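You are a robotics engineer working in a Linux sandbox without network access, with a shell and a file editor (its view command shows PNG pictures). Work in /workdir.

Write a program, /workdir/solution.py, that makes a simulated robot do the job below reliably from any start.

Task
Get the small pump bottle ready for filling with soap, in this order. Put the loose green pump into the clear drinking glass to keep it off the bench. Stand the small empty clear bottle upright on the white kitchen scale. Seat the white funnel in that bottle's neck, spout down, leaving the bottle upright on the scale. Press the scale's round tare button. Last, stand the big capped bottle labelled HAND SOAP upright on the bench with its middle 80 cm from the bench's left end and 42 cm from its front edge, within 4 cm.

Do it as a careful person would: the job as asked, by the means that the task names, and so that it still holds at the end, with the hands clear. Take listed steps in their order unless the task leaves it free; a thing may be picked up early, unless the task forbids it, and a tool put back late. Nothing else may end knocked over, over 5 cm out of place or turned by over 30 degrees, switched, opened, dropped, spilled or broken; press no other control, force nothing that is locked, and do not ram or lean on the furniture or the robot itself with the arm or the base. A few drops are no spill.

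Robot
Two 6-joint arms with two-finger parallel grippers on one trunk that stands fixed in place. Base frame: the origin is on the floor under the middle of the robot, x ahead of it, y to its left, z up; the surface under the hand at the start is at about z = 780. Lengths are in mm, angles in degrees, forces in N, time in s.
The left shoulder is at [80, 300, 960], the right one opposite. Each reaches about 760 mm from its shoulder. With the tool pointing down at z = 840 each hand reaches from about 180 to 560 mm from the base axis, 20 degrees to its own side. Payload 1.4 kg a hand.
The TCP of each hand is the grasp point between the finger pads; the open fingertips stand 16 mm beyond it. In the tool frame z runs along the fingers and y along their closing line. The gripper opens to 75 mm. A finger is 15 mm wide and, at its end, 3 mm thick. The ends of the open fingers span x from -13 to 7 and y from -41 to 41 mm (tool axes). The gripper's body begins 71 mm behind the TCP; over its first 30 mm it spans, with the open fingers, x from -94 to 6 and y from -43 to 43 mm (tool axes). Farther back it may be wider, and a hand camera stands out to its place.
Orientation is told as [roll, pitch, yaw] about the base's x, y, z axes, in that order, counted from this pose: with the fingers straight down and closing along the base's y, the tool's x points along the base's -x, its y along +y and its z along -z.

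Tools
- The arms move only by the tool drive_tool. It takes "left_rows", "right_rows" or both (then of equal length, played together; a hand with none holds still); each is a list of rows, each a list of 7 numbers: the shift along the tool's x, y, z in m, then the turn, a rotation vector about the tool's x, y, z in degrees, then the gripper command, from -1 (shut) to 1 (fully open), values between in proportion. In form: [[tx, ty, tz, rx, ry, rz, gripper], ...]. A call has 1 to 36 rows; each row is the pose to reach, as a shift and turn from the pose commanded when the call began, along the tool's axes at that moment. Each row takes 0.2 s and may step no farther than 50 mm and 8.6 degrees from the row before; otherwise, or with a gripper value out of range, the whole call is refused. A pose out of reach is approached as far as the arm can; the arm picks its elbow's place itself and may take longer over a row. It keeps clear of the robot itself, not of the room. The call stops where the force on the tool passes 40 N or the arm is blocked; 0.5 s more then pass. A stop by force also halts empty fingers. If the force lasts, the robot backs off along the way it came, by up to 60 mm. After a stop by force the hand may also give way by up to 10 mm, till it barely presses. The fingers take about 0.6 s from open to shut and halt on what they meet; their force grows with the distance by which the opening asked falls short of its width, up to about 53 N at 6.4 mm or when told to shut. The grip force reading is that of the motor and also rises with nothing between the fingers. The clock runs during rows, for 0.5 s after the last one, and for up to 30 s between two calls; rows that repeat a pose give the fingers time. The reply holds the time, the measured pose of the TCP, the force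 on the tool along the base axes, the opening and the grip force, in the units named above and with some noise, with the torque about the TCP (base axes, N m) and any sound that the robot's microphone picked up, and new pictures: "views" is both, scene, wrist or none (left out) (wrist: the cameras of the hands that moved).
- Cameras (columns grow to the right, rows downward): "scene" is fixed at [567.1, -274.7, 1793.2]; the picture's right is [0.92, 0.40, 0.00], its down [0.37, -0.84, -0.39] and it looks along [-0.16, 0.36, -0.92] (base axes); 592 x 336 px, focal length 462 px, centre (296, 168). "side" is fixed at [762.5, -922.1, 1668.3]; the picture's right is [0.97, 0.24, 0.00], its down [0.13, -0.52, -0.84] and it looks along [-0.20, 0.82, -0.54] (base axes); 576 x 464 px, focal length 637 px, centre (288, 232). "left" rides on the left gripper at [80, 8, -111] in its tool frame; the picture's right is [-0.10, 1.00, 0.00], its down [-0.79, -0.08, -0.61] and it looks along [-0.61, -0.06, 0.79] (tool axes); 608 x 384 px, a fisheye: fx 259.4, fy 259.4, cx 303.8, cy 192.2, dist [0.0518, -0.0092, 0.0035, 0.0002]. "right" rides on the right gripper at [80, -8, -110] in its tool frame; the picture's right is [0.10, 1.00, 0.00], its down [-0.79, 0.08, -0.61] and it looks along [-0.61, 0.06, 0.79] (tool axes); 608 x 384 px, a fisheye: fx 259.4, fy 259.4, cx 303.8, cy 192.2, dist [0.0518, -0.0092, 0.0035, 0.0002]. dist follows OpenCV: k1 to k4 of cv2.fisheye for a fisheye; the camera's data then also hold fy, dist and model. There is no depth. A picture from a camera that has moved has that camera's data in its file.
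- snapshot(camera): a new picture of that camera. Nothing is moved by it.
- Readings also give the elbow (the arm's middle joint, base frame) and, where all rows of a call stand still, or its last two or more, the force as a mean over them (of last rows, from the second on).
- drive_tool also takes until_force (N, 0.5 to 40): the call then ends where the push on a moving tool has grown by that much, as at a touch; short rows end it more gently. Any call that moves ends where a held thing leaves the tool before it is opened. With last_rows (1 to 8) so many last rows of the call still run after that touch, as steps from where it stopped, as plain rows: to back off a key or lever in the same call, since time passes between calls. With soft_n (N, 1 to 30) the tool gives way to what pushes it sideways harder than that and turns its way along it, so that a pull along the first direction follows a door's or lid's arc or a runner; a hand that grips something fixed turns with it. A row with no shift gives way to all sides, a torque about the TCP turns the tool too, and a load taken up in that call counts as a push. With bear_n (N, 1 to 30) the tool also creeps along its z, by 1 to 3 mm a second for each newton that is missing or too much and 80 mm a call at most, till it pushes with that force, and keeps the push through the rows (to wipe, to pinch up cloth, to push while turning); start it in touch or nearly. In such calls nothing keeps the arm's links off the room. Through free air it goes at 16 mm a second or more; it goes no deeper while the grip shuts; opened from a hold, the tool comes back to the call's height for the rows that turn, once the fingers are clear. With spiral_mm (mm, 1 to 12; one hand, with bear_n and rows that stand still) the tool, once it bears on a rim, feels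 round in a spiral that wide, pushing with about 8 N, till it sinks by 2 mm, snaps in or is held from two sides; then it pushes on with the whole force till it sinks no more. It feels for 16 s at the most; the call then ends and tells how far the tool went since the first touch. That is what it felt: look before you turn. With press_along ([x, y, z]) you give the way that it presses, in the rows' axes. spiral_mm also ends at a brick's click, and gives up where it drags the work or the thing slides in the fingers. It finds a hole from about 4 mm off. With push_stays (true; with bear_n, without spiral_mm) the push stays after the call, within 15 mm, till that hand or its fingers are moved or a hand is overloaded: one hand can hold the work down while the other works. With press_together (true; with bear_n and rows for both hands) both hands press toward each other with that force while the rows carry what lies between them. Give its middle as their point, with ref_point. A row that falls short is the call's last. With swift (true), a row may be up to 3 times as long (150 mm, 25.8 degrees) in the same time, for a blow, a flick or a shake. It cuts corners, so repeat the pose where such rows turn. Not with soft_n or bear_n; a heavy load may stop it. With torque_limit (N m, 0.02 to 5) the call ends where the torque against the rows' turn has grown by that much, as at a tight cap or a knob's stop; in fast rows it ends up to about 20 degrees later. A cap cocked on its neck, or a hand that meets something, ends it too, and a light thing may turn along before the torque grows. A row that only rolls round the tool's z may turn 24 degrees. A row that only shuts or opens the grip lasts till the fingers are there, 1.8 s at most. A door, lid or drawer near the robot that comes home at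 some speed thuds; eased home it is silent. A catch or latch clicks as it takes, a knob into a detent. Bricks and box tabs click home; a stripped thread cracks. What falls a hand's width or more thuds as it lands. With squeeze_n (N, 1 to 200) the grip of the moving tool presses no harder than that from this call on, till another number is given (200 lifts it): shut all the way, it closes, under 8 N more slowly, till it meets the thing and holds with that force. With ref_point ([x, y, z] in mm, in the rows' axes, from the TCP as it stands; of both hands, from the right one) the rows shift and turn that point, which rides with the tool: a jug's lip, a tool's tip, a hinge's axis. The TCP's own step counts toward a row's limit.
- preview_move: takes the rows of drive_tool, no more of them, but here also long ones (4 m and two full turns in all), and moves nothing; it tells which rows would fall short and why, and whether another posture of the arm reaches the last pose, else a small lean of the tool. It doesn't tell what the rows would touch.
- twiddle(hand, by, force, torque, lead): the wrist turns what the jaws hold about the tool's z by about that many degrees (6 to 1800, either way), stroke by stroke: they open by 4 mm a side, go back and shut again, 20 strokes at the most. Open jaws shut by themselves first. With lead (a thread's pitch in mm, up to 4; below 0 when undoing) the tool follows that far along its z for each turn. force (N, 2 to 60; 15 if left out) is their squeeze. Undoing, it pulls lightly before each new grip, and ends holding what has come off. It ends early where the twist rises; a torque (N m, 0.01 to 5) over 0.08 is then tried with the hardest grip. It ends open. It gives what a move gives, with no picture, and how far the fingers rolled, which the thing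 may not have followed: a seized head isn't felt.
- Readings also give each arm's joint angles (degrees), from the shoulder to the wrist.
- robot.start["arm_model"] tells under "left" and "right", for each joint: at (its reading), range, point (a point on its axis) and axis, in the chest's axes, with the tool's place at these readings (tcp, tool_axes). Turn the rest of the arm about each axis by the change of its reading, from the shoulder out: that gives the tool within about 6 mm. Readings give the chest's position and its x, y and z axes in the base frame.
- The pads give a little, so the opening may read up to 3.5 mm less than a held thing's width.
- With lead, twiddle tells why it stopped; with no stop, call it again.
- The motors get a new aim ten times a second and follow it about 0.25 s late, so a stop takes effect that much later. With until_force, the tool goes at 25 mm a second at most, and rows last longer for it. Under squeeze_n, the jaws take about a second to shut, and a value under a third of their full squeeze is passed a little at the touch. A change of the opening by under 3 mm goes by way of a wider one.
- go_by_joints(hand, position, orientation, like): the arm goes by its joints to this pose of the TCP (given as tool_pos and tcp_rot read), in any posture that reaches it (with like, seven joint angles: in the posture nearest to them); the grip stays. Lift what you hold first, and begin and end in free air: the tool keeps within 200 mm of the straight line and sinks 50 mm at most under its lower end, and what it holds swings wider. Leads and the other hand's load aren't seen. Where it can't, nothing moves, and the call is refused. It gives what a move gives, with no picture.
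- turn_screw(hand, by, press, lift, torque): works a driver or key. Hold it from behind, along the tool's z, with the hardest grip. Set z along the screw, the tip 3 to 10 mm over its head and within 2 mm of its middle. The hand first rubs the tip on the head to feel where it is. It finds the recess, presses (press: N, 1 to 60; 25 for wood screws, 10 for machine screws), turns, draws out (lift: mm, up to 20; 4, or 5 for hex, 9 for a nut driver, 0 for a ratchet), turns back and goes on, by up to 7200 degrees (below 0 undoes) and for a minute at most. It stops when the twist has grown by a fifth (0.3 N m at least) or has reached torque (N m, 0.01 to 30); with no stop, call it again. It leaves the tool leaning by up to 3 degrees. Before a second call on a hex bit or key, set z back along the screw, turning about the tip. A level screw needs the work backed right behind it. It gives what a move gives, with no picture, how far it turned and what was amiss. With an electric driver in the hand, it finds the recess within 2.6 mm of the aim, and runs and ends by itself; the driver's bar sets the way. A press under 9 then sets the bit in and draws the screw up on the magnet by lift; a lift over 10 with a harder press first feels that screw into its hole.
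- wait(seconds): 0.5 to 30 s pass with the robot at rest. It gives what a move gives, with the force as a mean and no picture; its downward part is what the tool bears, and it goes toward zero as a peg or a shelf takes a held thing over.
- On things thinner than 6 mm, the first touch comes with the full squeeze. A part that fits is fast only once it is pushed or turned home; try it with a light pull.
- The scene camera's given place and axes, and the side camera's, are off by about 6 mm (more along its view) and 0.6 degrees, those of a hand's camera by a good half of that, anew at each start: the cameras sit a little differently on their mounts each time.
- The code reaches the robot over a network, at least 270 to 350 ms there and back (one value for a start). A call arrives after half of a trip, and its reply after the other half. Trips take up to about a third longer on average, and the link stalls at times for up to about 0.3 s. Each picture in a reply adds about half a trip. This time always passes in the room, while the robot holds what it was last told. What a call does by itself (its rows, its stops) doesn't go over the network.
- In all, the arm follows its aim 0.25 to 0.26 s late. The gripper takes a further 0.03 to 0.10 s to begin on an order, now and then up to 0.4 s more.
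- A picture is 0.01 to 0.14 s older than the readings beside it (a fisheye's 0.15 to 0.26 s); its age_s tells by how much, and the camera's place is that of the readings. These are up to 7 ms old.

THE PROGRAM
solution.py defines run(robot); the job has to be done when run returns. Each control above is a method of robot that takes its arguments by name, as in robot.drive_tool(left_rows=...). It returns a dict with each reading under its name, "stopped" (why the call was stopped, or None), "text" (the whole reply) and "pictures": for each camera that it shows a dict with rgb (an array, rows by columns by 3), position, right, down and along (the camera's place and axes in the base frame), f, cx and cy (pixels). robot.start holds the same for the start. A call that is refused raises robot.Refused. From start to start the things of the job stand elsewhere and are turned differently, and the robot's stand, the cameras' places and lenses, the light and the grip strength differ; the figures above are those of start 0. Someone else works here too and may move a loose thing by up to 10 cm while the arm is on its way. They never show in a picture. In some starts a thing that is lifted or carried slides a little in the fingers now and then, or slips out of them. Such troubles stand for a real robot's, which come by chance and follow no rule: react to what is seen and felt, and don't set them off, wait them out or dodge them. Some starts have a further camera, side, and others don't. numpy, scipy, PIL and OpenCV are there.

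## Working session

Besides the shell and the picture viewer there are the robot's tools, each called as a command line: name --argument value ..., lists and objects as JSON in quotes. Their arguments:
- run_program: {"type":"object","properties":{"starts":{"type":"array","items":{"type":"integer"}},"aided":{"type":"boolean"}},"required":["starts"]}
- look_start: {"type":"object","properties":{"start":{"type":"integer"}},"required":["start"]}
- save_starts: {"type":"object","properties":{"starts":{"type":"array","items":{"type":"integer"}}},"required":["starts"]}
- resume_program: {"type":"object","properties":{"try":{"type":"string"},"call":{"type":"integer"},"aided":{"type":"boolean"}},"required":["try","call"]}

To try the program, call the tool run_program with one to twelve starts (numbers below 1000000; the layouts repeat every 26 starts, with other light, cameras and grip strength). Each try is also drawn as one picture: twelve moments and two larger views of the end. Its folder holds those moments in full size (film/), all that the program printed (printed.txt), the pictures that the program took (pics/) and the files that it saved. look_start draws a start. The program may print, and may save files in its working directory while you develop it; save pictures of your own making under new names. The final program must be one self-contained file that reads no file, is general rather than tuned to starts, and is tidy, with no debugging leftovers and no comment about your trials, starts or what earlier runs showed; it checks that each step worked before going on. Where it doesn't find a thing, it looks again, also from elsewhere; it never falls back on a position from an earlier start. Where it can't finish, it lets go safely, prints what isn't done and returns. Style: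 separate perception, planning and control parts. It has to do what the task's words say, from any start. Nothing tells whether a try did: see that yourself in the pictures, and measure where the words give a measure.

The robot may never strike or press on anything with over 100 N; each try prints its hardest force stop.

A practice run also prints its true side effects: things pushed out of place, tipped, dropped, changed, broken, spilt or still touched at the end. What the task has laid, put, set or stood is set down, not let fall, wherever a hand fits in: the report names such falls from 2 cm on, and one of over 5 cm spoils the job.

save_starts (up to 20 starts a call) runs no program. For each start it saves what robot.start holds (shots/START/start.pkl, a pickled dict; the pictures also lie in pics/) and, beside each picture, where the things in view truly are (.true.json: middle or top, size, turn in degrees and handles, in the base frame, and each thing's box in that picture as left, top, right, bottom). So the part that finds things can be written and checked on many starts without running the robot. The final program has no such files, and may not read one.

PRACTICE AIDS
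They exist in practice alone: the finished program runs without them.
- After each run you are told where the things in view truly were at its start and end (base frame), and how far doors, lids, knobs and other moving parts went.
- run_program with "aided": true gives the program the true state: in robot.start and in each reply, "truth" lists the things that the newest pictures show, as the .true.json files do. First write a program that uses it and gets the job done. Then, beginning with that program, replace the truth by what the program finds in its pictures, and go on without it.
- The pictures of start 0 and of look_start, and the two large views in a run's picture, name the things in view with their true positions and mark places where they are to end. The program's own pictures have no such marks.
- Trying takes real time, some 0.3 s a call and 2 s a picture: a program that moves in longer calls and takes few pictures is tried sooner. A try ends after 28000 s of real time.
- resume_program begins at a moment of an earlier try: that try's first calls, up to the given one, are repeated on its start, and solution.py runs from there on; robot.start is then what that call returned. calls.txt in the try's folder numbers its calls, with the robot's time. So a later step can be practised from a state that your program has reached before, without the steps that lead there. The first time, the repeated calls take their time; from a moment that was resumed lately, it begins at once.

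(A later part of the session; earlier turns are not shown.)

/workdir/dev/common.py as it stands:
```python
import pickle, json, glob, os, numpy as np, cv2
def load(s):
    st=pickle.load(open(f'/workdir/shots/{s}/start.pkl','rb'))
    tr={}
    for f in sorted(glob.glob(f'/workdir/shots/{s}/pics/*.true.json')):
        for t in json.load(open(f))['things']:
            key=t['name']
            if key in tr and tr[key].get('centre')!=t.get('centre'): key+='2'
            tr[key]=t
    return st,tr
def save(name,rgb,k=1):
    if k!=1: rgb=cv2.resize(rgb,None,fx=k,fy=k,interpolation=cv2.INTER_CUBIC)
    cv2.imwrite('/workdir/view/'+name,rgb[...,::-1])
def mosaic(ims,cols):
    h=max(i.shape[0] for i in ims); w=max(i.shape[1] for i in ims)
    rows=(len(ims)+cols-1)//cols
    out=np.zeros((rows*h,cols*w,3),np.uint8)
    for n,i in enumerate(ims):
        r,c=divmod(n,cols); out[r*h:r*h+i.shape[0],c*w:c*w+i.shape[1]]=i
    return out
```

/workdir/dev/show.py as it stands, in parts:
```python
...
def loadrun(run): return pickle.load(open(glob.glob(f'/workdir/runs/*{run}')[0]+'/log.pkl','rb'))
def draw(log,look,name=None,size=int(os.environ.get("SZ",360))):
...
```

View /workdir/view/a.png

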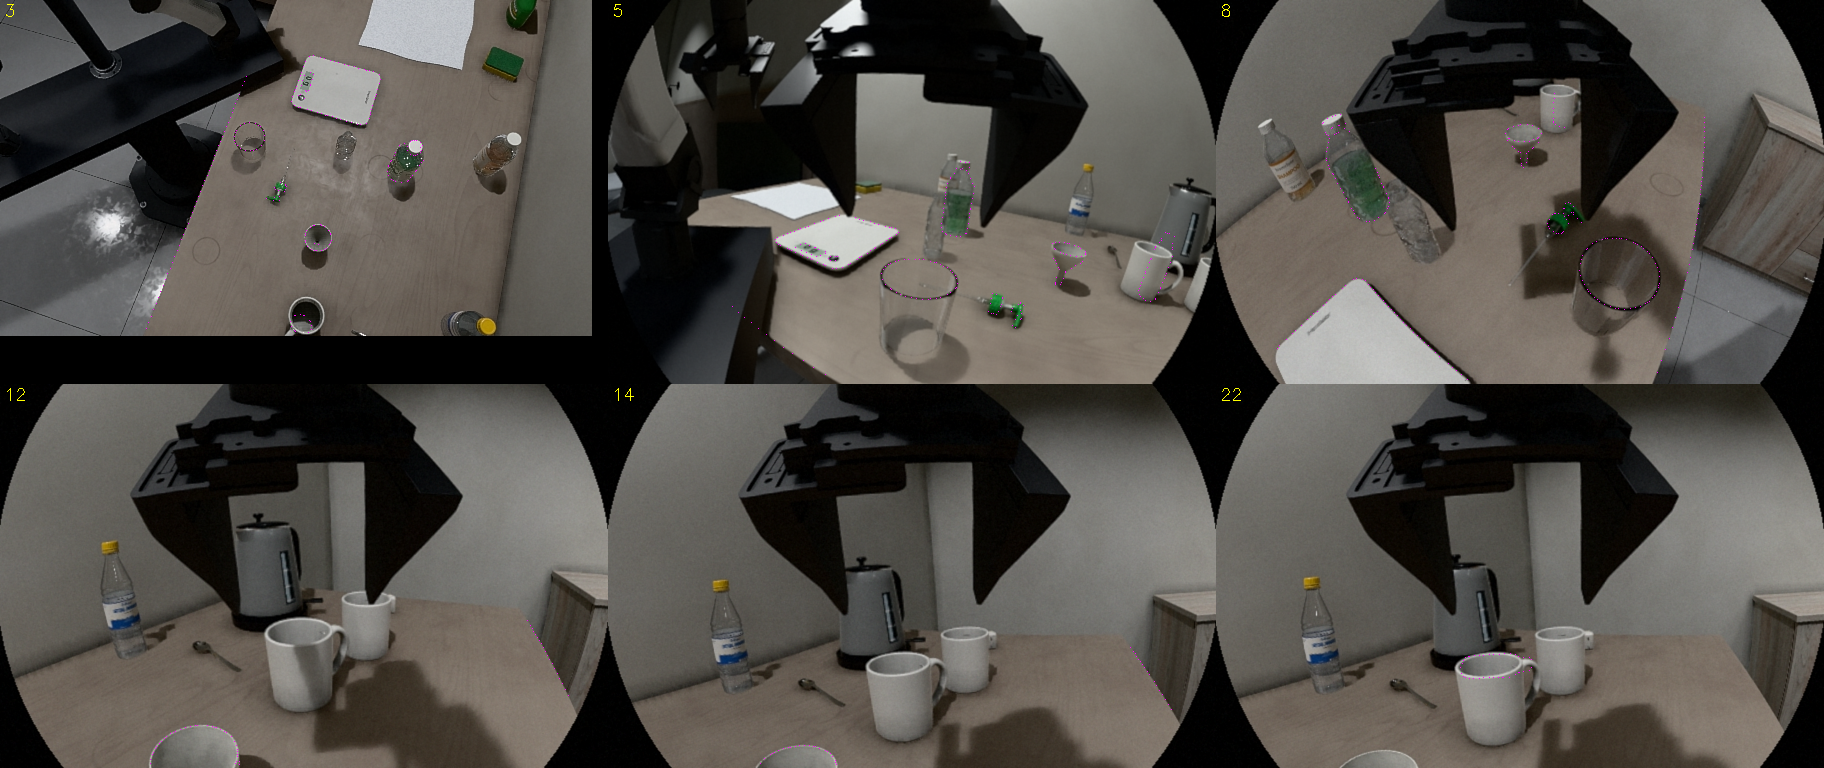

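```bash
cd /workdir/dev; ./trs 030_start79 72 150 135 | grep -v "true" | cut -c1-135 | head -130
```

```text
 72 look right [0.1 0.3 0.4] fro0.74 sca0.81 soa0.56 bot0.53 end0.82
 73 move right t 177.2 [537.1 6.1 914.9] err [-1.5 -0.5 -2.8] F [ 2.4 1.4 -1.9] w 74.9
 74 look right [ 0. 0.8 -0.4] fro0.49 sca0.85 soa0.62 pum0.73 gla0.82 bot0.58 end0.85
 75 move right t 184.7 [ 74.5 -524.8 1049.5] err [-0.6 0.1 -0.1] F [ 1. -1.1 1.9] w 74.9
 76 look scene 0 fro0.89 sca0.94 soa0.63 pum0.72 fun0.87 gla0.93 bot0.17
 76 LOSE bottle
 76 look scene 0 fro0.89 sca0.94 soa0.63 pum0.71 fun0.87 gla0.93
 76 LOCATE bottle
 76 find bottle scene 0.36[559. 54.] 0.22[555. 34.] 0.19[557. 75.] 0.13[577. 35.]
 76 find bottle scene 0.15[486. 77.] 0.14[631. 5.] 0.13[570. 28.] 0.12[588. 27.]
 77 move left t 192.1 [ 492.4 88.8 1004. ] err [-0.8 2.2 0.5] F [-3.3 1.8 -0.8] w 74.9
 78 CHOOSE bottle
 78 look left [ 0.7 0.3 -2.9] fro0.93 sca0.87 soa0.59 pum0.70 fun0.63 gla0.79
 78 look left [-0.3 0.1 -0.1] bot0.48
 78 look scene 0 fro0.89 sca0.94 soa0.63 pum0.72 fun0.87 gla0.93 bot0.24
 78 BRING funnel
 78 plan grasp funnel None
 78 TOW funnel
 78 TROUBLE no hand can take the funnel where it is
 79 move left t 228.0 [ 88. 503.6 1037.7] err [-1.3 -2.8 -0.2] F [1.3 2.3 2.8] w 74.9
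 80 look scene 0 fro0.90 sca0.94 soa0.61 pum0.69 fun0.87 gla0.94 bot0.23
 80 look scene 0 fro0.90 sca0.94 soa0.62 pum0.72 fun0.87 gla0.94 bot0.22
 80 BRING funnel
 80 plan grasp funnel ('right', 2, 'tilt', 65)
 80 PICK funnel
 80 APPROACH funnel
 81 move right t 234.9 [ 642.8 -232.4 898. ] err [ 0.4 0.9 -0.8] F [-3.8 -0.4 1.8] w 74.9
 82 look right [-0.1 -1.6 0.3] sca0.90 soa0.72 fun0.72
 83 move right t 238.1 [ 684.1 -228.3 879.6] err [ 1.2 0.1 -0.1] F [-5.7 1.1 0.6] w 74.9
 84 look right [-0.1 -0.3 0.2] sca0.92 soa0.72 fun0.74
 85 move right t 241.1 [ 718.9 -224.2 862.5] err [ 0.3 0.5 -0.2] F [-8. -0.2 1.5] w 74.9
 86 look right [ 0. -0.3 -0.1] soa0.71 fun0.83
 87 move right t 244.1 [ 750.5 -221.1 847.5] err [ 0.5 0.2 -0.5] F [-8.4 -1.3 0.2] w 74.9
 88 look right [-0.1 -0.2 -0.3] soa0.76 fun0.89
 89 grip (0, 12) w 62.8 14.3
 90 look right [-0.1 -0. -0.4] soa0.70 fun0.87 grip [ 61.3 0.4 30.6 6.8 -115.2 -3.9]
 90 PUT_DOWN funnel right
 91 move right t 249.9 [ 753. -221.3 875. ] err [ 1.7 -0.2 2.9] F [ 7.5 1.1 -2.3] w 62.8
 92 look right [-0.1 -0.4 -0.5] soa0.68 fun0.88 grip [ 62.3 1.2 29.9 6.8 -114.5 -3.6]
 93 move right t 258.9 [ 567.4 48.5 1015.7] err [-1.7 0.4 0.1] F [5.7 2.5 1.3] w 62.8
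 94 look right [-0.2 -0.2 -0.6] fro0.83 fun0.78 end0.87 bot0.10 grip [ 60.8 3.2 31.2 7.8 -116.2 -1.8]
 94 SECOND_CAMERA right
 95 move left t 265.1 [ 403.9 132.4 1086. ] err [1. 0.6 1.9] F [-2.4 1.1 -3.1] w 74.9
 97 look right [-0. -0. -0.1] fro0.84 fun0.79 end0.87 bot0.11 grip [ 60.6 3.3 31.1 7.9 -117.2 -1.5]
 97 look left [-0.7 -1. 0.2] fro0.71 sca0.91 soa0.57 pum0.73 fun0.60 gla0.85 bot0.39
 97 SEEK_NEARBY bottle
 97 find bottle left 0.12[618. 11.] 0.12[656. -5.] 0.10[561. 43.] 0.08[625. -8.]
 98 move right t 270.1 [ 570.7 48.9 1013.6] err [ 0.5 0.4 -1.1] F [-5.4 -3.8 -1.2] w 62.8
100 look right [ 0.1 -0.2 0.2] fro0.84 fun0.84 end0.87 bot0.11 grip [ 60.7 3.4 31.6 7.9 -117.3 -1.5]
100 look left [-0.1 -0.1 -0.1] fro0.72 sca0.91 soa0.66 pum0.70 fun0.58 gla0.86 bot0.46
100 SEEK_NEARBY bottle
100 find bottle left 0.12[645. -4.] 0.11[568. 41.] 0.11[618. 11.] 0.09[628. -9.]
101 move right t 274.7 [ 569.9 47.7 1000.7] err [ 0. -0.1 -2.3] F [6.6 3. 1.3] w 62.8
103 look right [-0.4 0.1 -0.9] fro0.84 fun0.84 end0.86 bot0.21 grip [ 60.8 3.3 31.5 7.4 -116.7 -1.3]
103 look left [-0.1 -0.1 -0. ] fro0.69 sca0.91 soa0.68 pum0.68 fun0.72 gla0.87 bot0.47
103 SEEK_NEARBY bottle
103 find bottle left 0.12[617. 13.] 0.11[652. -9.] 0.10[572. 39.] 0.09[629. -12.]
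104 move right t 279.6 [572.5 50.7 993. ] err [2. 1.8 7.9] F [-5.1 -2.5 1.6] w 62.8
106 look right [0.2 0.3 1.3] fro0.82 fun0.81 end0.84 bot0.20 grip [ 61.4 3.5 31.2 7.1 -115.5 -1.1]
106 look left [-0.1 -0. 0. ] fro0.70 sca0.91 soa0.67 pum0.69 fun0.60 gla0.85 bot0.28
106 SEEK_NEARBY bottle
106 find bottle left 0.12[644. -1.] 0.11[573. 41.] 0.10[633. 4.] 0.08[608. 7.]
107 move right t 284.4 [ 574.4 51.1 1004.7] err [ 1.7 0.3 -10.2] F [-4.6 -2.4 -1.7] w 62.8
108 look right [-0.2 -0.1 -0.9] fro0.83 fun0.83 end0.87 bot0.09 grip [ 61.2 3.3 31.1 6.9 -116. -1.1]
109 move left t 290.6 [ 93.2 502.2 1039.7] err [ 3.1 -1.6 0.3] F [ 2.1 -0.6 -0.8] w 74.9
110 look right [-0.1 0.1 -0. ] fro0.81 fun0.84 end0.86 bot0.10 grip [ 61.2 3.3 31.2 6.9 -116.4 -1. ]
110 SECOND_CAMERA right
111 move left t 296.9 [ 409.7 130.1 1071.7] err [-0.7 0.1 -1.1] F [-3.1 1.5 -2.5] w 74.9
113 look right [-0.1 0.1 0.1] fro0.82 fun0.84 end0.88 bot0.12 grip [ 60.9 3.4 31.3 7. -116.9 -0.8]
113 look left [-0.3 -0.6 0.3] fro0.80 sca0.92 soa0.71 pum0.69 fun0.63 gla0.87 bot0.43
113 SEEK_NEARBY bottle
113 find bottle left 0.11[562. 44.] 0.10[534. 56.] 0.09[632. -20.] 0.09[612. -4.]
114 move right t 301.5 [ 570.6 47.8 1002.9] err [ 1. 0.5 -0.2] F [5.9 3.1 0.9] w 62.8
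116 look right [-0.7 0.6 -0.5] fro0.84 fun0.80 end0.88 bot0.13 grip [ 61.1 3.4 31. 6.6 -116. -0.7]
116 look left [-0. -0.1 -0. ] fro0.80 sca0.92 soa0.67 pum0.67 fun0.67 gla0.87 bot0.50
116 SEEK_NEARBY bottle
116 find bottle left 0.11[644. -5.] 0.10[616. 11.] 0.09[626. -19.] 0.09[562. 37.]
117 move right t 306.0 [ 570.5 47.6 1003.9] err [1. 0.5 1.1] F [3.9 2.1 0.6] w 62.8
118 move right t 307.6 [ 570.4 47.6 1003.6] err [0.9 0.5 0.8] F [5.7 3. 1.4] w 62.8
120 look right [-0. 0. -0.1] fro0.83 fun0.81 end0.86 bot0.16 grip [ 61.1 3.5 31.1 6.6 -115.9 -0.8]
120 look left [ 0. -0.1 0. ] fro0.80 sca0.92 soa0.69 pum0.66 fun0.68 gla0.86 bot0.46
120 SEEK_NEARBY bottle
120 find bottle left 0.10[652. -11.] 0.10[618. 9.] 0.09[564. 37.] 0.09[626. -19.]
121 move right t 312.8 [574. 50. 992.9] err [2.2 1.2 7.6] F [-5.2 -0.9 1.1] w 62.8
123 look right [0. 0.2 1.5] fro0.81 fun0.77 end0.83 bot0.19 grip [ 61.6 3.3 30.6 6.7 -115. -0.9]
123 look left [ 0. -0.1 0.1] fro0.88 sca0.94 soa0.66 pum0.70 fun0.69 gla0.88 bot0.31
123 SEEK_NEARBY bottle
123 find bottle left 0.09[564. 37.] 0.09[632. -21.] 0.08[564. 67.] 0.08[613. 5.]
123 look left [-0.1 0.1 -0. ] bot0.61
124 move right t 317.6 [ 575.4 51. 1006.8] err [ 1.3 0.8 -7.9] F [-5.9 -2.8 -2.7] w 62.8
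125 look right [-0.2 0.1 0.6] fro0.84 fun0.80 end0.86 bot0.67 grip [ 61.7 3.2 30.5 6.5 -115.4 -0.8]
126 move left t 323.8 [ 90.2 501.3 1040.2] err [-0.4 -2.2 0.1] F [0.1 0.6 3.7] w 74.9
127 move right t 325.5 [ 559.5 54.4 1014.4] err [-0.2 -0.1 0.1] F [6.6 3.7 0.8] w 62.8
128 look right [ 0.6 -0.8 -0.2] fro0.83 fun0.79 end0.83 bot0.76 grip [ 62. 3.3 30.3 6.7 -115.9 -0.8]
128 SECOND_CAMERA right
129 move left t 331.8 [ 397. 135.6 1084.2] err [-0.6 1.6 1.9] F [-3.3 1.9 -2.3] w 74.9
131 look right [-0. 0. -0.] fro0.84 fun0.79 end0.86 bot0.76 grip [ 61.7 3.3 30. 6.8 -116.7 -0.8]
131 look left [-0.1 -0.5 0.1] fro0.52 sca0.89 soa0.64 pum0.70 fun0.72 gla0.88 bot0.48
131 SEEK_NEARBY bottle
131 find bottle left 0.11[641. -2.] 0.11[618. 11.] 0.11[560. 46.] 0.07[658. -24.]
132 move right t 336.5 [ 559.4 55. 1005.7] err [0.2 0.3 3.2] F [5.8 2.3 0.9] w 62.8
133 move right t 338.2 [ 559.7 54.6 1005.7] err [ 0.6 -0.1 3.2] F [ 4. 2. -0.1] w 62.8
134 move right t 339.9 [ 559.2 55.2 1005.8] err [0.1 0.5 3.3] F [ 2.5 0.8 -0.1] w 62.8
135 move right t 341.5 [ 559. 54.7 1005.7] err [-0.1 -0. 3.2] F [3.9 1.4 0.1] w 62.8
136 move right t 343.2 [ 559.3 55. 1004.2] err [0.2 0.4 1.7] F [4.8 2.6 1. ] w 62.8
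138 look right [-0.3 0.2 -0.2] fro0.82 fun0.79 end0.86 bot0.72 grip [ 61.5 3.5 29.9 6.4 -115.5 -0.6]
138 look left [ 0.1 -0.1 -0. ] fro0.51 sca0.90 soa0.67 pum0.71 fun0.68 gla0.88 bot0.49
139 move right t 347.9 [562.3 57.6 994.1] err [1.7 1.6 9.9] F [-0.3 -1.4 2.7] w 62.8
141 look right [0. 0.2 1.5] fro0.81 fun0.78 end0.85 bot0.26 grip [ 61.8 3.2 29.7 6.3 -115.2 -0.8]
141 look left [ 0.1 -0.1 0. ] fro0.52 sca0.89 soa0.69 pum0.73 fun0.64 gla0.85 bot0.36
141 SEEK_NEARBY bottle
141 find bottle left 0.09[654. -11.] 0.08[613. 6.] 0.08[573. 33.] 0.08[637. -3.]
142 move right t 352.6 [ 562.9 57.9 1012.2] err [ 0.7 0.1 -1.7] F [-4.9 -2.6 -2.2] w 62.8
143 look right [ 0.1 -0.2 -0.9] fro0.84 fun0.79 end0.89 bot0.77 grip [ 61.3 3.4 29.8 6.7 -115.7 -0.7]
144 move left t 358.8 [ 93.2 505.6 1040.7] err [0.9 1. 0.4] F [0.1 0.7 1.6] w 74.9
145 look right [-0. 0.1 0. ] fro0.82 fun0.80 end0.87 bot0.79 grip [ 61.2 3.5 29.7 6.8 -116.3 -0.7]
145 SECOND_CAMERA right
146 move left t 365.1 [ 399. 137.7 1081. ] err [-0.6 0.5 0.3] F [-0.7 2.2 -2.8] w 74.9
148 look right [-0. 0.1 -0. ] fro0.84 fun0.82 end0.88 bot0.78 grip [ 61.1 3.5 29.6 6.9 -117. -0.6]
148 look left [ 0. -0.3 0.1] fro0.62 sca0.89 soa0.72 pum0.71 fun0.59 gla0.85 bot0.52
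148 SEEK_NEARBY bottle
148 find bottle left 0.11[649. -10.] 0.09[614. 9.] 0.08[535. 45.] 0.08[557. 34.]
149 move right t 369.8 [ 559.8 55. 1001.4] err [ 0.5 0.4 -0.3] F [6.5 3.3 0.4] w 62.8
```

```bash
cd /workdir/dev; export OMP_NUM_THREADS=1; grep "true clear\|TROUBLE\|PUT_DOWN\|LET_GO" /workdir/runs/030_start79/trace.txt | sed 's/  */ /g' | head -50; ./trs 030_start79 58 71 135 | grep -v true; SZ=380 python show.py bottle 030_start79 70 72 74 76 78 97 103 106 125 138
```

```text
 22 PUT_DOWN pump right
 39 LET_GO right
 55 true clear bottle [659.0, -69.0, 844.0] -> [660.0, -73.0, 844.0]
 56 PUT_DOWN bottle right
 57 true clear bottle [660.0, -73.0, 844.0] -> [661.0, -72.0, 868.0]
 59 true clear bottle [661.0, -72.0, 868.0] -> [597.0, 78.0, 885.0]
 62 true clear bottle [597.0, 78.0, 885.0] -> [597.0, 82.0, 862.0]
 64 true clear bottle [597.0, 82.0, 862.0] -> [597.0, 82.0, 889.0]
 66 true clear bottle [597.0, 82.0, 889.0] -> [570.0, 57.0, 897.0]
 69 true clear bottle [570.0, 56.0, 897.0] -> [568.0, 57.0, 867.0]
 70 LET_GO right
 71 true clear bottle [568.0, 57.0, 867.0] -> [562.0, 46.0, 863.0]
 78 TROUBLE no hand can take the funnel where it is
 90 PUT_DOWN funnel right
152 true clear bottle [564.0, 48.0, 862.0] -> [567.0, 49.0, 863.0]
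155 true clear bottle [567.0, 49.0, 863.0] -> [564.0, 48.0, 862.0]
182 true clear bottle [564.0, 48.0, 862.0] -> [567.0, 49.0, 863.0]
184 TROUBLE the funnel could not be brought to its place
185 PUT_DOWN funnel right
193 LET_GO right
212 PUT_DOWN funnel right
227 true clear bottle [565.0, 48.0, 862.0] -> [567.0, 50.0, 863.0]
230 true clear bottle [567.0, 50.0, 863.0] -> [565.0, 48.0, 862.0]
245 true clear bottle [565.0, 48.0, 862.0] -> [568.0, 50.0, 863.0]
248 true clear bottle [568.0, 50.0, 863.0] -> [564.0, 47.0, 862.0]
275 true clear bottle [564.0, 47.0, 862.0] -> [567.0, 49.0, 863.0]
278 true clear bottle [567.0, 49.0, 863.0] -> [564.0, 47.0, 862.0]
298 true clear bottle [564.0, 47.0, 862.0] -> [566.0, 49.0, 863.0]
301 true clear bottle [566.0, 49.0, 863.0] -> [564.0, 47.0, 862.0]
321 TROUBLE the funnel could not be brought to its place
322 PUT_DOWN funnel right
330 LET_GO right
347 PUT_DOWN funnel right
359 true clear bottle [564.0, 47.0, 862.0] -> [566.0, 49.0, 863.0]
362 true clear bottle [566.0, 49.0, 863.0] -> [563.0, 47.0, 862.0]
373 true clear bottle [563.0, 47.0, 862.0] -> [566.0, 49.0, 863.0]
376 true clear bottle [566.0, 49.0, 863.0] -> [562.0, 46.0, 862.0]
390 true clear bottle [562.0, 46.0, 862.0] -> [564.0, 48.0, 863.0]
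393 true clear bottle [564.0, 48.0, 863.0] -> [562.0, 46.0, 862.0]
446 true clear bottle [562.0, 46.0, 862.0] -> [565.0, 48.0, 863.0]
448 TROUBLE the funnel could not be brought to its place
449 true clear bottle [565.0, 48.0, 863.0] -> [562.0, 46.0, 862.0]
449 PUT_DOWN funnel right
457 LET_GO right
475 PUT_DOWN funnel right
494 true clear bottle [564.0, 47.0, 862.0] -> [561.0, 45.0, 862.0]
505 true clear bottle [561.0, 45.0, 862.0] -> [564.0, 47.0, 863.0]
508 true clear bottle [564.0, 47.0, 863.0] -> [561.0, 45.0, 862.0]
519 true clear bottle [561.0, 45.0, 862.0] -> [563.0, 47.0, 863.0]
522 true clear bottle [563.0, 47.0, 863.0] -> [561.0, 45.0, 862.0]
 58 look right [-0. -0.5 -0.6] sca0.93 soa0.43 fun0.60 bot0.50 end0.84 grip [ 59.7 -5. 34. -76. -97. 41.9]
 59 move right t 153.4 [590.8 81.9 888.9] err [-0.9 -1. 0.1] F [-6.8 -4.3 -0.1] w 41.7
 60 look right [ 1.9 -1.8 -0.3] fro0.68 sca0.84 bot0.49 end0.84 grip [ 59. -3.6 33.2 -76.8 -97.2 43.4]
 62 move right t 158.4 [592.5 84.6 866.1] err [1.2 1.1 3.6] F [-6.6 -4.1 2.1] w 41.7
 63 look right [ 0.4 -0.3 0.1] fro0.69 sca0.85 bot0.52 end0.67 grip [ 57.8 -3.3 36.3 -78.9 -98.9 42.6]
 64 move right t 161.6 [593.2 84. 894.3] err [ 0.4 -0.4 0.8] F [-0.7 0.3 -2.1] w 41.7
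 65 look right [-0.3 0.1 -0.9] fro0.74 sca0.82 bot0.65 end0.44 grip [ 53.6 1.4 57.4 -76.9 -112.6 35.1]
 66 move right t 165.1 [566.3 60.8 901.8] err [0.2 0.8 3.9] F [ 0.6 0. -1.3] w 41.7
 67 look right [-0. -0.6 -0.4] fro0.72 sca0.86 soa0.62 bot0.57 end0.76 grip [ 53.8 1.8 56.6 -75.2 -112.1 36.1]
 69 move right t 170.3 [565.1 57.7 871.8] err [ 0.1 -0.5 -0.3] F [6.6 3. 0.1] w 41.7
 70 look right [-1.7 2.7 -0.6] fro0.75 sca0.82 soa0.58 bot0.63 end0.82 grip [ 54.7 1.5 54.1 -71.1 -110.8 36.7]
 70 LET_GO right
 71 grip (75,) w 74.9 0.0Traceback (most recent call last):
  File "/workdir/dev/show.py", line 18, in <module>
    elif a.isdigit(): ims.append(draw(log,min(looks[::-1],key=lambda l:abs(l[0]-int(a))),name))
                                 ~~~~^^^^^^^^^^^^^^^^^^^^^^^^^^^^^^^^^^^^^^^^^^^^^^^^^^^^^^^^^
  File "/workdir/dev/show.py", line 6, in draw
    if name: im=crop(pic,cam,P[name],SHAPES[name],size,1.5)
                             ~^^^^^^
KeyError: 'bottle'
```

View /workdir/view/a.png

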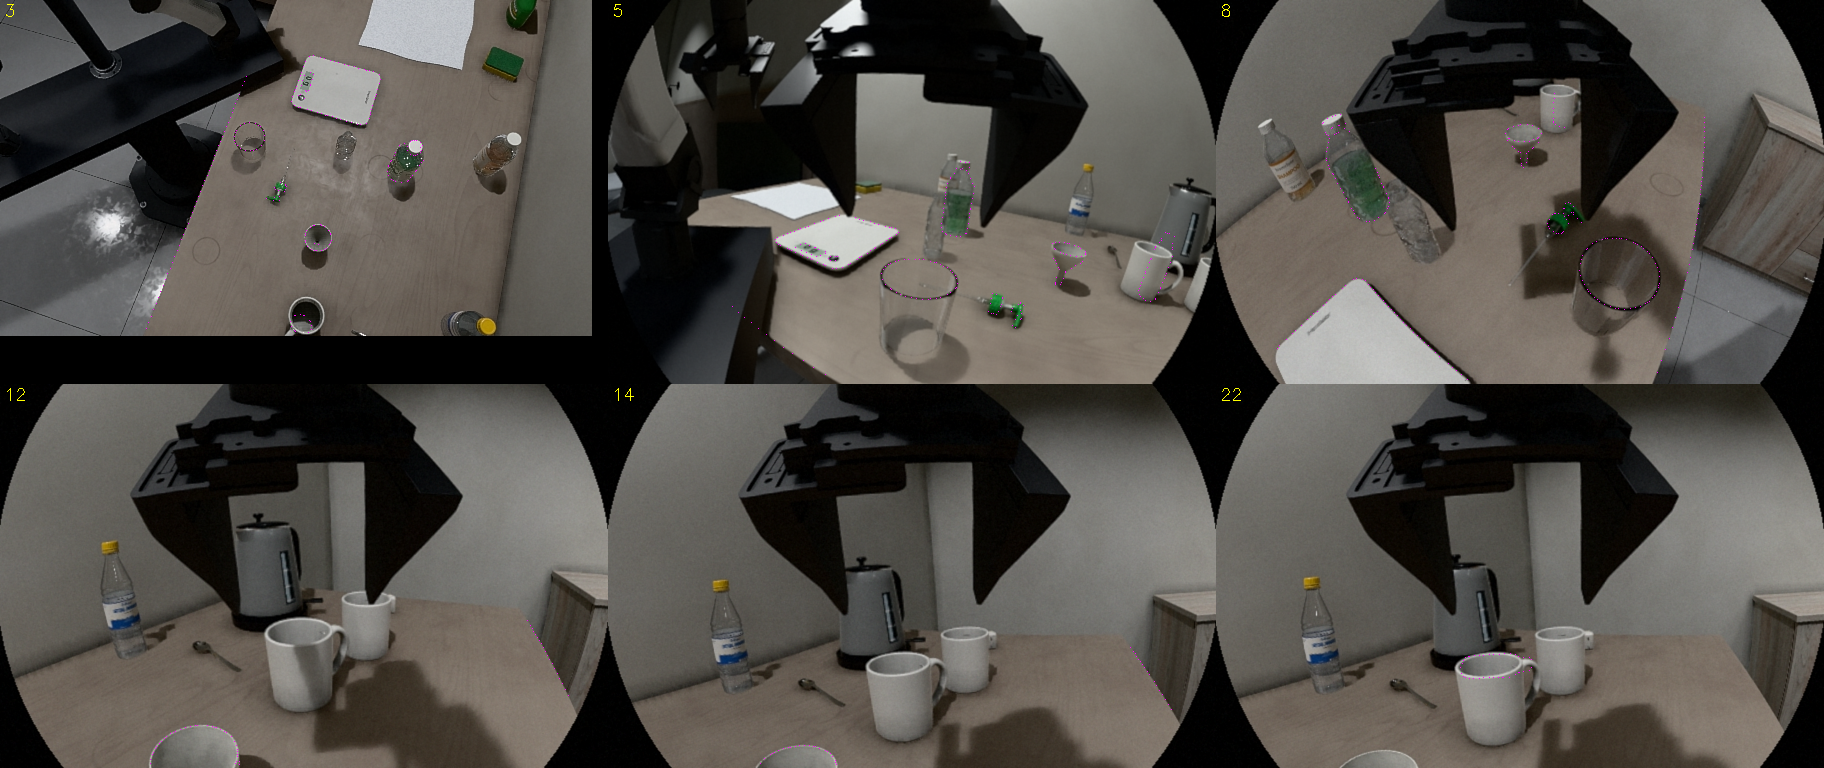

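```bash
cd /workdir/dev; export OMP_NUM_THREADS=1; ./tr 030_start79 44 70 150 | grep -v "REACH\|LOWER"; SZ=380 python show.py bottle 030_start79 52 54 56 58 60 63 65 67 70 72 74 78 97 125 141
```

```text
 44 move left t 114.5 [ 86.6 504.2 1038.4] err [-1.1 -1.5 -0.7] F [ 1. -0.5 -1.4] w 74.9
 45 move right t 119.9 [ 73.6 -527.3 1053. ] err [1.4 1.6 1.7] F [ 1.4 0.1 -1.5] w 50.3
 46 look scene 0 fro0.89 sca0.94 soa0.65 pum0.69 fun0.89 gla0.92 bot0.63
 46 look scene 0 fro0.89 sca0.94 soa0.65 pum0.72 fun0.89 gla0.92 bot0.63
 46 BRING bottle
 46 plan grasp bottle ('right', 1.8, 'tilt', 60)
 46 PICK bottle
 46 APPROACH bottle
 47 move right t 127.3 [ 553.7 -104.7 910.2] err [-2.8 0.7 0.7] F [-3.3 -2.3 1. ] w 74.9
 48 look right [ 0.7 -0.3 -0.4] sca0.82 soa0.48 pum0.66 fun0.71 bot0.41 end0.66
 48 SEEK_NEARBY bottle
 48 find bottle right 0.17[603. 44.] 0.16[588. 29.] 0.13[595. 6.] 0.13[588. 82.]
 48 try bottle 0.28 [588. 29. 862.] 0 0
 49 move right t 131.5 [595.1 -92.1 887.8] err [ 1.2 -0.1 0.7] F [-4.1 -1.8 0.7] w 74.9
 50 look right [-1. 2.4 0.3] sca0.88 soa0.51 fun0.64 bot0.42 end0.94
 50 SEEK_NEARBY bottle
 50 find bottle right 0.18[654. 82.] 0.16[679. 86.] 0.12[553. -27.] 0.11[598. -2.]
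 50 try bottle 0.28 [654. 82. 862.] 0 0
 51 move right t 135.3 [626.7 -80. 866.5] err [ 0.2 -0.2 -0.6] F [-5.5 -0.5 0.9] w 74.9
 52 look right [-0.5 0.3 -0.3] sca0.82 soa0.51 fun0.60 bot0.42 end0.77
 52 SEEK_NEARBY bottle
 52 find bottle right 0.17[660. 69.] 0.17[687. 86.] 0.12[638. 53.] 0.11[602. -32.]
 53 move right t 139.1 [655. -68.4 849.2] err [ 0.6 0. -0.5] F [-6.6 -2.6 0.1] w 74.9
 54 look right [ 0. -0.2 -0.6] sca0.59 soa0.47 fun0.57 bot0.44 end0.72
 54 SEEK_NEARBY bottle
 54 find bottle right 0.14[641. 75.] 0.11[620. 1.] 0.11[568. -25.] 0.10[609. 86.]
 54 try bottle 0.36 [620. 1. 862.] 0 0
 54 try bottle 0.29 [568. -25. 844.] 0 0
 54 try bottle 0.43 [643. 77. 862.] 0 -7
 55 true clear bottle [659, -69, 844] -> [660, -73, 844]
 55 grip (0, 15) w 41.7 13.1
 56 look right [ 0.2 -0.1 -0.1] sca0.62 soa0.39 fun0.54 bot0.50 end0.82 grip [ 60.6 -4.8 34.2 -76.4 -97.5 41.7]
 56 SEEK_IN_HAND bottle
 56 look right [ 0. -0. 0.] bot0.53 grip [ 61.2 -5.3 32.2 -75.3 -95.8 42.6]
 56 look right [ 0. 0. -0.] bot0.53 grip [ 56.3 1.5 58.3 -75.5 -108.9 40. ]
 56 PUT_DOWN bottle right
 57 true clear bottle [660, -73, 844] -> [661, -72, 868]
 57 move right t 147.6 [656.7 -67.9 873.2] err [1.2 0.4 0.6] F [ 0. -0.6 -2.7] w 41.7
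 58 look right [-0. -0.5 -0.6] sca0.93 soa0.43 fun0.60 bot0.50 end0.84 grip [ 59.7 -5. 34. -76. -97. 41.9]
 58 SEEK_IN_HAND bottle
 58 look right [-0. -0. 0.] bot0.51 grip [ 60.9 -5.7 29.7 -73.7 -94.2 43.1]
 58 look right [-0. 0. -0.] bot0.50 grip [ 51.5 5. 74.7 -80.2 -119.6 35.9]
 59 true clear bottle [661, -72, 868] -> [597, 78, 885]
 59 move right t 153.4 [590.8 81.9 888.9] err [-0.9 -1. 0.1] F [-6.8 -4.3 -0.1] w 41.7
 60 look right [ 1.9 -1.8 -0.3] fro0.68 sca0.84 bot0.49 end0.84 grip [ 59. -3.6 33.2 -76.8 -97.2 43.4]
 60 SEEK_IN_HAND bottle
 60 look right [-0. 0. -0.] bot0.59 grip [ 54.2 1.4 54.4 -76.3 -113. 34.8]
 60 look right [0. 0. 0.] bot0.53 grip [ 39.7 1.7 42.3 -83.5 -92.2 53.3]
 61 look right [ 0. -0.1 -0. ] fro0.66 sca0.84 bot0.51 end0.84 grip [ 58.3 -3.1 35. -78. -98. 43.2]
 61 SEEK_IN_HAND bottle
 61 look right [-0. 0. -0.] bot0.58 grip [ 54.1 1.4 55.5 -76.6 -113.1 34.8]
 61 look right [0. 0. 0.] bot0.53 grip [ 39.5 2.1 41.8 -79.2 -96.1 50.3]
 62 true clear bottle [597, 78, 885] -> [597, 82, 862]
 62 move right t 158.4 [592.5 84.6 866.1] err [1.2 1.1 3.6] F [-6.6 -4.1 2.1] w 41.7
 63 look right [ 0.4 -0.3 0.1] fro0.69 sca0.85 bot0.52 end0.67 grip [ 57.8 -3.3 36.3 -78.9 -98.9 42.6]
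 63 SEEK_IN_HAND bottle
 63 look right [-0. 0. 0.] bot0.63 grip [ 53.4 1.3 56.2 -76.4 -112.5 35.3]
 63 look right [-0. -0. 0.] bot0.65 grip [ 53.2 1.4 56.7 -75.1 -113.6 34.3]
 64 true clear bottle [597, 82, 862] -> [597, 82, 889]
 64 move right t 161.6 [593.2 84. 894.3] err [ 0.4 -0.4 0.8] F [-0.7 0.3 -2.1] w 41.7
 65 look right [-0.3 0.1 -0.9] fro0.74 sca0.82 bot0.65 end0.44 grip [ 53.6 1.4 57.4 -76.9 -112.6 35.1]
 65 SEEK_IN_HAND bottle
 65 look right [ 0. -0. -0.] bot0.66 grip [ 54.1 1.4 58. -77.3 -112.9 35. ]
 65 look right [ 0. 0. -0.] bot0.65 grip [ 53.4 1.4 58.3 -78.1 -112.5 35.3]
 66 true clear bottle [597, 82, 889] -> [570, 57, 897]
 66 move right t 165.1 [566.3 60.8 901.8] err [0.2 0.8 3.9] F [ 0.6 0. -1.3] w 41.7
 67 look right [-0. -0.6 -0.4] fro0.72 sca0.86 soa0.62 bot0.57 end0.76 grip [ 53.8 1.8 56.6 -75.2 -112.1 36.1]
 67 SEEK_IN_HAND bottle
 67 look right [-0. -0. 0.] bot0.59 grip [ 54.5 1.7 54.5 -71.7 -110.9 36.9]
 67 look right [-0. -0. 0.] bot0.63 grip [ 55.2 1.7 52.1 -67.6 -110.1 36.9]
 68 look right [-0.1 -0.2 0.1] fro0.71 sca0.87 soa0.56 pum0.68 bot0.58 end0.78 grip [ 55.2 1.4 55.1 -73.3 -110.7 37. ]
 68 SEEK_IN_HAND bottle
 68 look right [-0. -0. 0.] bot0.60 grip [ 55.9 1.4 52.8 -69.6 -110. 37.1]
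 68 look right [-0. -0. 0.] bot0.63 grip [ 56.3 1.4 51. -66.1 -110.3 36.2]
 69 true clear bottle [570, 56, 897] -> [568, 57, 867]
 69 move right t 170.3 [565.1 57.7 871.8] err [ 0.1 -0.5 -0.3] F [6.6 3. 0.1] w 41.7
 70 look right [-1.7 2.7 -0.6] fro0.75 sca0.82 soa0.58 bot0.63 end0.82 grip [ 54.7 1.5 54.1 -71.1 -110.8 36.7]
 70 SEEK_IN_HAND bottle
 70 look right [-0. -0. 0.] bot0.65 grip [ 54.9 1.5 52.5 -68.4 -111.1 36.1]
 70 look right [-0. -0. 0.] bot0.66 grip [ 55.4 1.5 51. -65.1 -111.2 35.2]
 70 LET_GO right
```

View /workdir/view/a.png

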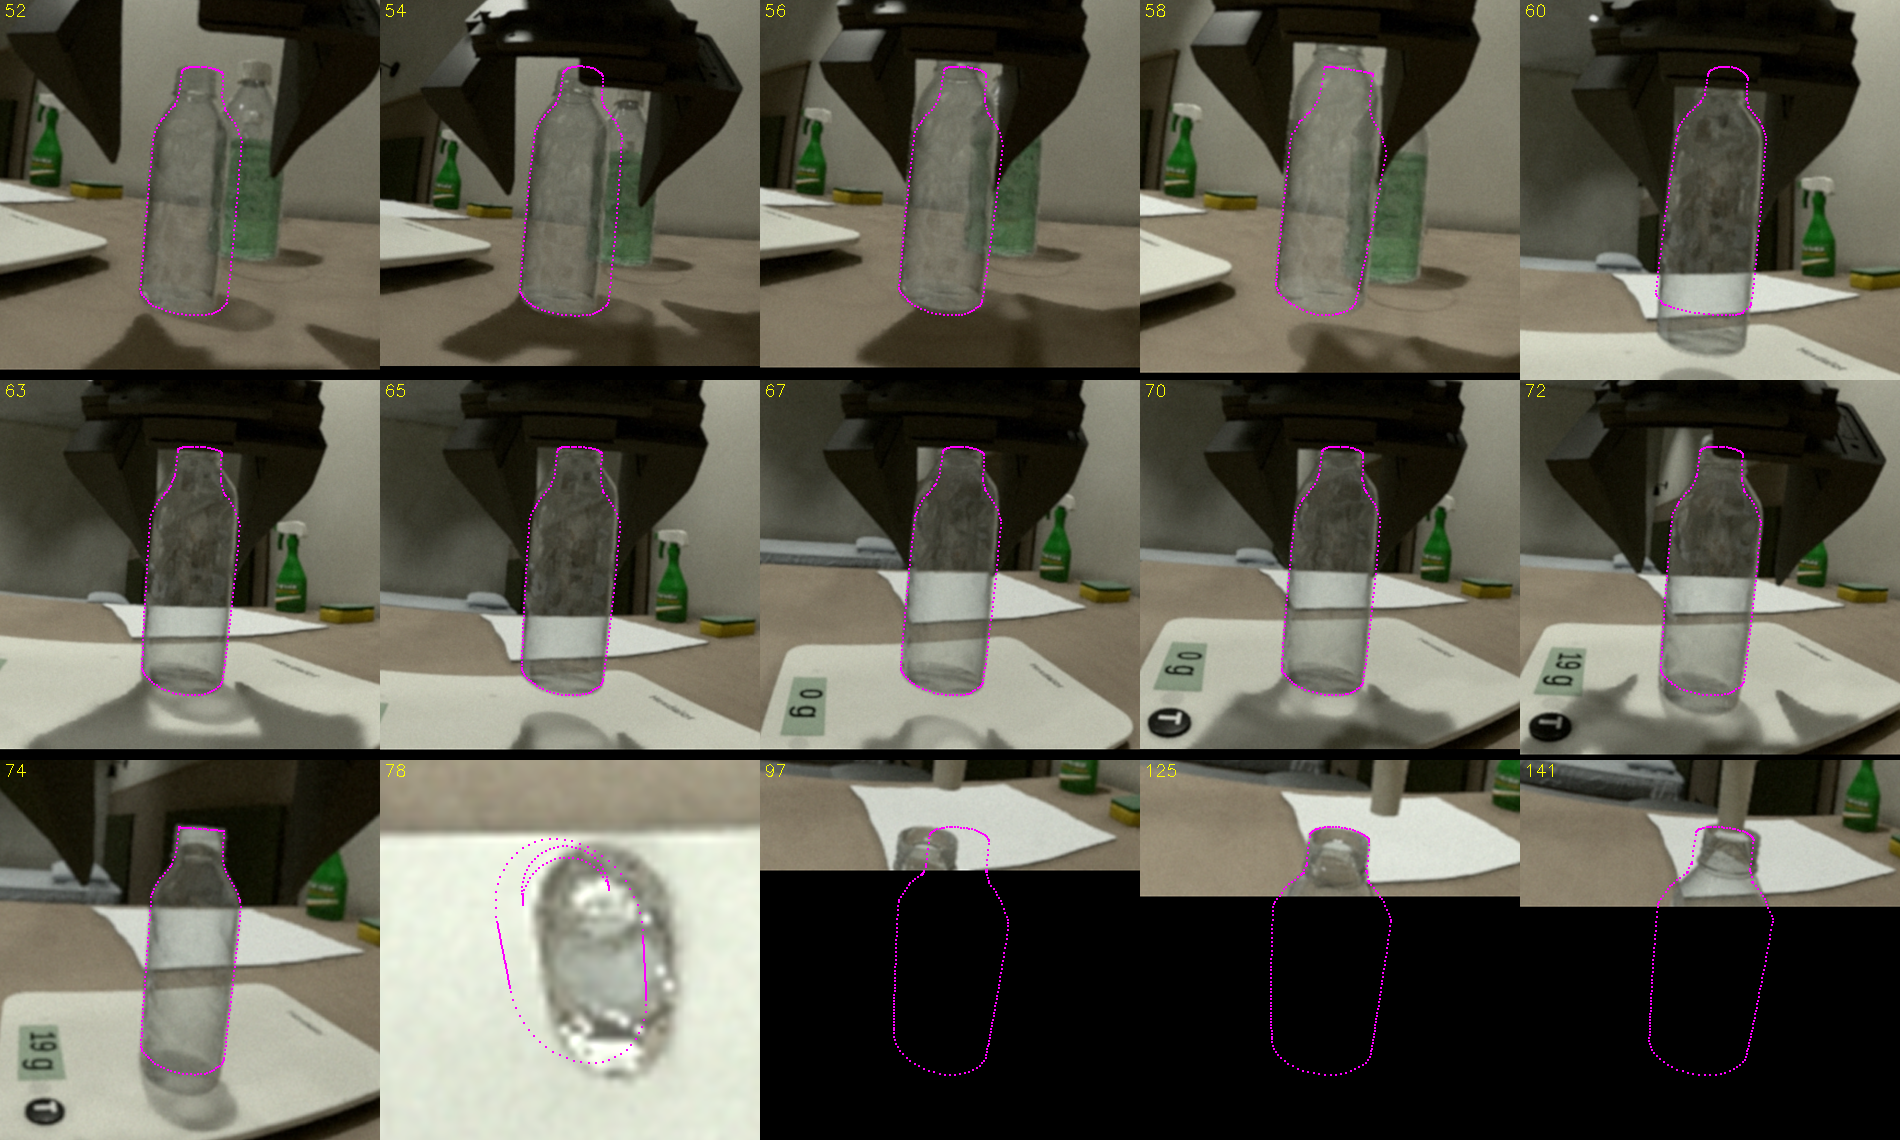

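```bash
cd /workdir/dev; export OMP_NUM_THREADS=1; cat dbg.py t55.py; cat > t63.py <<'EOF'
from show import *
log,looks,_=loadrun(sys.argv[1]);ims=[]
for a in sys.argv[2:]:
    i=int(a[1:]);cam={'l':'left','r':'right','s':'scene'}[a[0]]
    l=min([l for l in looks[::-1] if l[1]==cam and 'bottle' in l[4] and len(l[4])>1],key=lambda l:abs(l[0]-i))
    ims+=[draw(log,l,'bottle',480),draw(log,l,'funnel',480)]
save('a.png',mosaic(ims,4))
EOF
python t63.py 030_start79 l97 l138 r138 l148
```

```text
import sol
from sol import *
from common import *
import time
np.set_printoptions(suppress=True,precision=1,linewidth=220)
NAMES={'scale':'kitchen scale','glass':'tumbler','bottle':'clear bottle','funnel':'small funnel','soap':'soap refill bottle','pump':'green pump'}
def true_poses(T):
    P={}
    for n,k in NAMES.items():
        if k not in T: continue
        t=T[k];c=np.array([*t['centre'][:2],780.])
        if n=='scale':
            P[n]=shift(c)@turn((t['yaw']+90)*Z);P['end']=P[n]@shift((-260,520,0));P['front']=P['end']@shift(-Y*P['end'][1,3]/P['end'][1,1])
        elif n=='pump':
            P[n]=shift(t['centre'])@turn(t['yaw']*Z)@shift(-54*Y)@turn(90*X)@turn(200*Z)
        else: P[n]=shift(c)@turn(t['yaw']*Z)
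    return P
def overlay(world,pic,k=2,names=None):
    im=cv2.resize(pic.rgb.astype(np.uint8),None,fx=k,fy=k,interpolation=cv2.INTER_CUBIC)
    m=cv2.resize(pic.open,None,fx=k,fy=k,interpolation=cv2.INTER_NEAREST)
    im[(m==0)&(cv2.dilate(m,np.ones((3,3)))>0)]=(60,60,255)
    n=len(world.belief.mean);z=np.zeros(n)
    for name,s in Tracker(world).sightings(pic,names or list(world.things),np.zeros((n,n)),z).items():
        for p,a in zip(s.pixels,s.agreement(z)):
            u=((p+.5)*k-.5).round().astype(int);im[u[1]:u[1]+1+(k>2),u[0]:u[0]+1+(k>2)]=(0,255,255) if a>.4 else (255,0,0)
    return im[::-1,::-1].copy() if pic.camera in HANDS else im
def crop(pic,cam,pose,shape,size=400,pad=1.25):
    rel=inverse(cam)@pose;eye=inverse(rel)[:3,3];ol=shape.outline(eye);ol=ol.only(~shape.hides(ol.points,eye));px,_=pic.trace(ol,rel)
    c=(px.max(0)+px.min(0))/2;k=size/(np.ptp(px,axis=0).max()*pad+6)*(-1 if pic.camera in HANDS else 1)
    M=np.array([[k,0,size/2-k*c[0]],[0,k,size/2-k*c[1]]]);im=cv2.warpAffine(pic.rgb.astype(np.uint8),M,(size,size),flags=cv2.INTER_CUBIC)
    for p in px*k+M[:,2]:
        u=p.round().astype(int)
        if 0<=u.min() and u.max()<size: im[u[1]:u[1]+2,u[0]:u[0]+2]=(255,0,255)
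    return im
from show import *
np.set_printoptions(suppress=True,precision=1,linewidth=200)
for d in sorted(glob.glob('/workdir/runs/'+sys.argv[1]+'*')):
    log,looks,_=pickle.load(open(d+'/log.pkl','rb'));seq={}
    for i,c,cam,P,sup,op,tools in looks:
        if 'funnel' in P and 'bottle' in P and log[i][0]=='snapshot' and log[i-1][0]=='snapshot' and c!='scene':
            o=P['funnel'][:3,3]-place(P['bottle'],128*Z)
            hand=OTHER[c];out=bearing(tools[hand][:3,2])
            if length(o[:2])<15 and -20<o[2]<14: seq[i]=place(turn(-out*Z),o)
    print(d[-11:],*seq.values())
```

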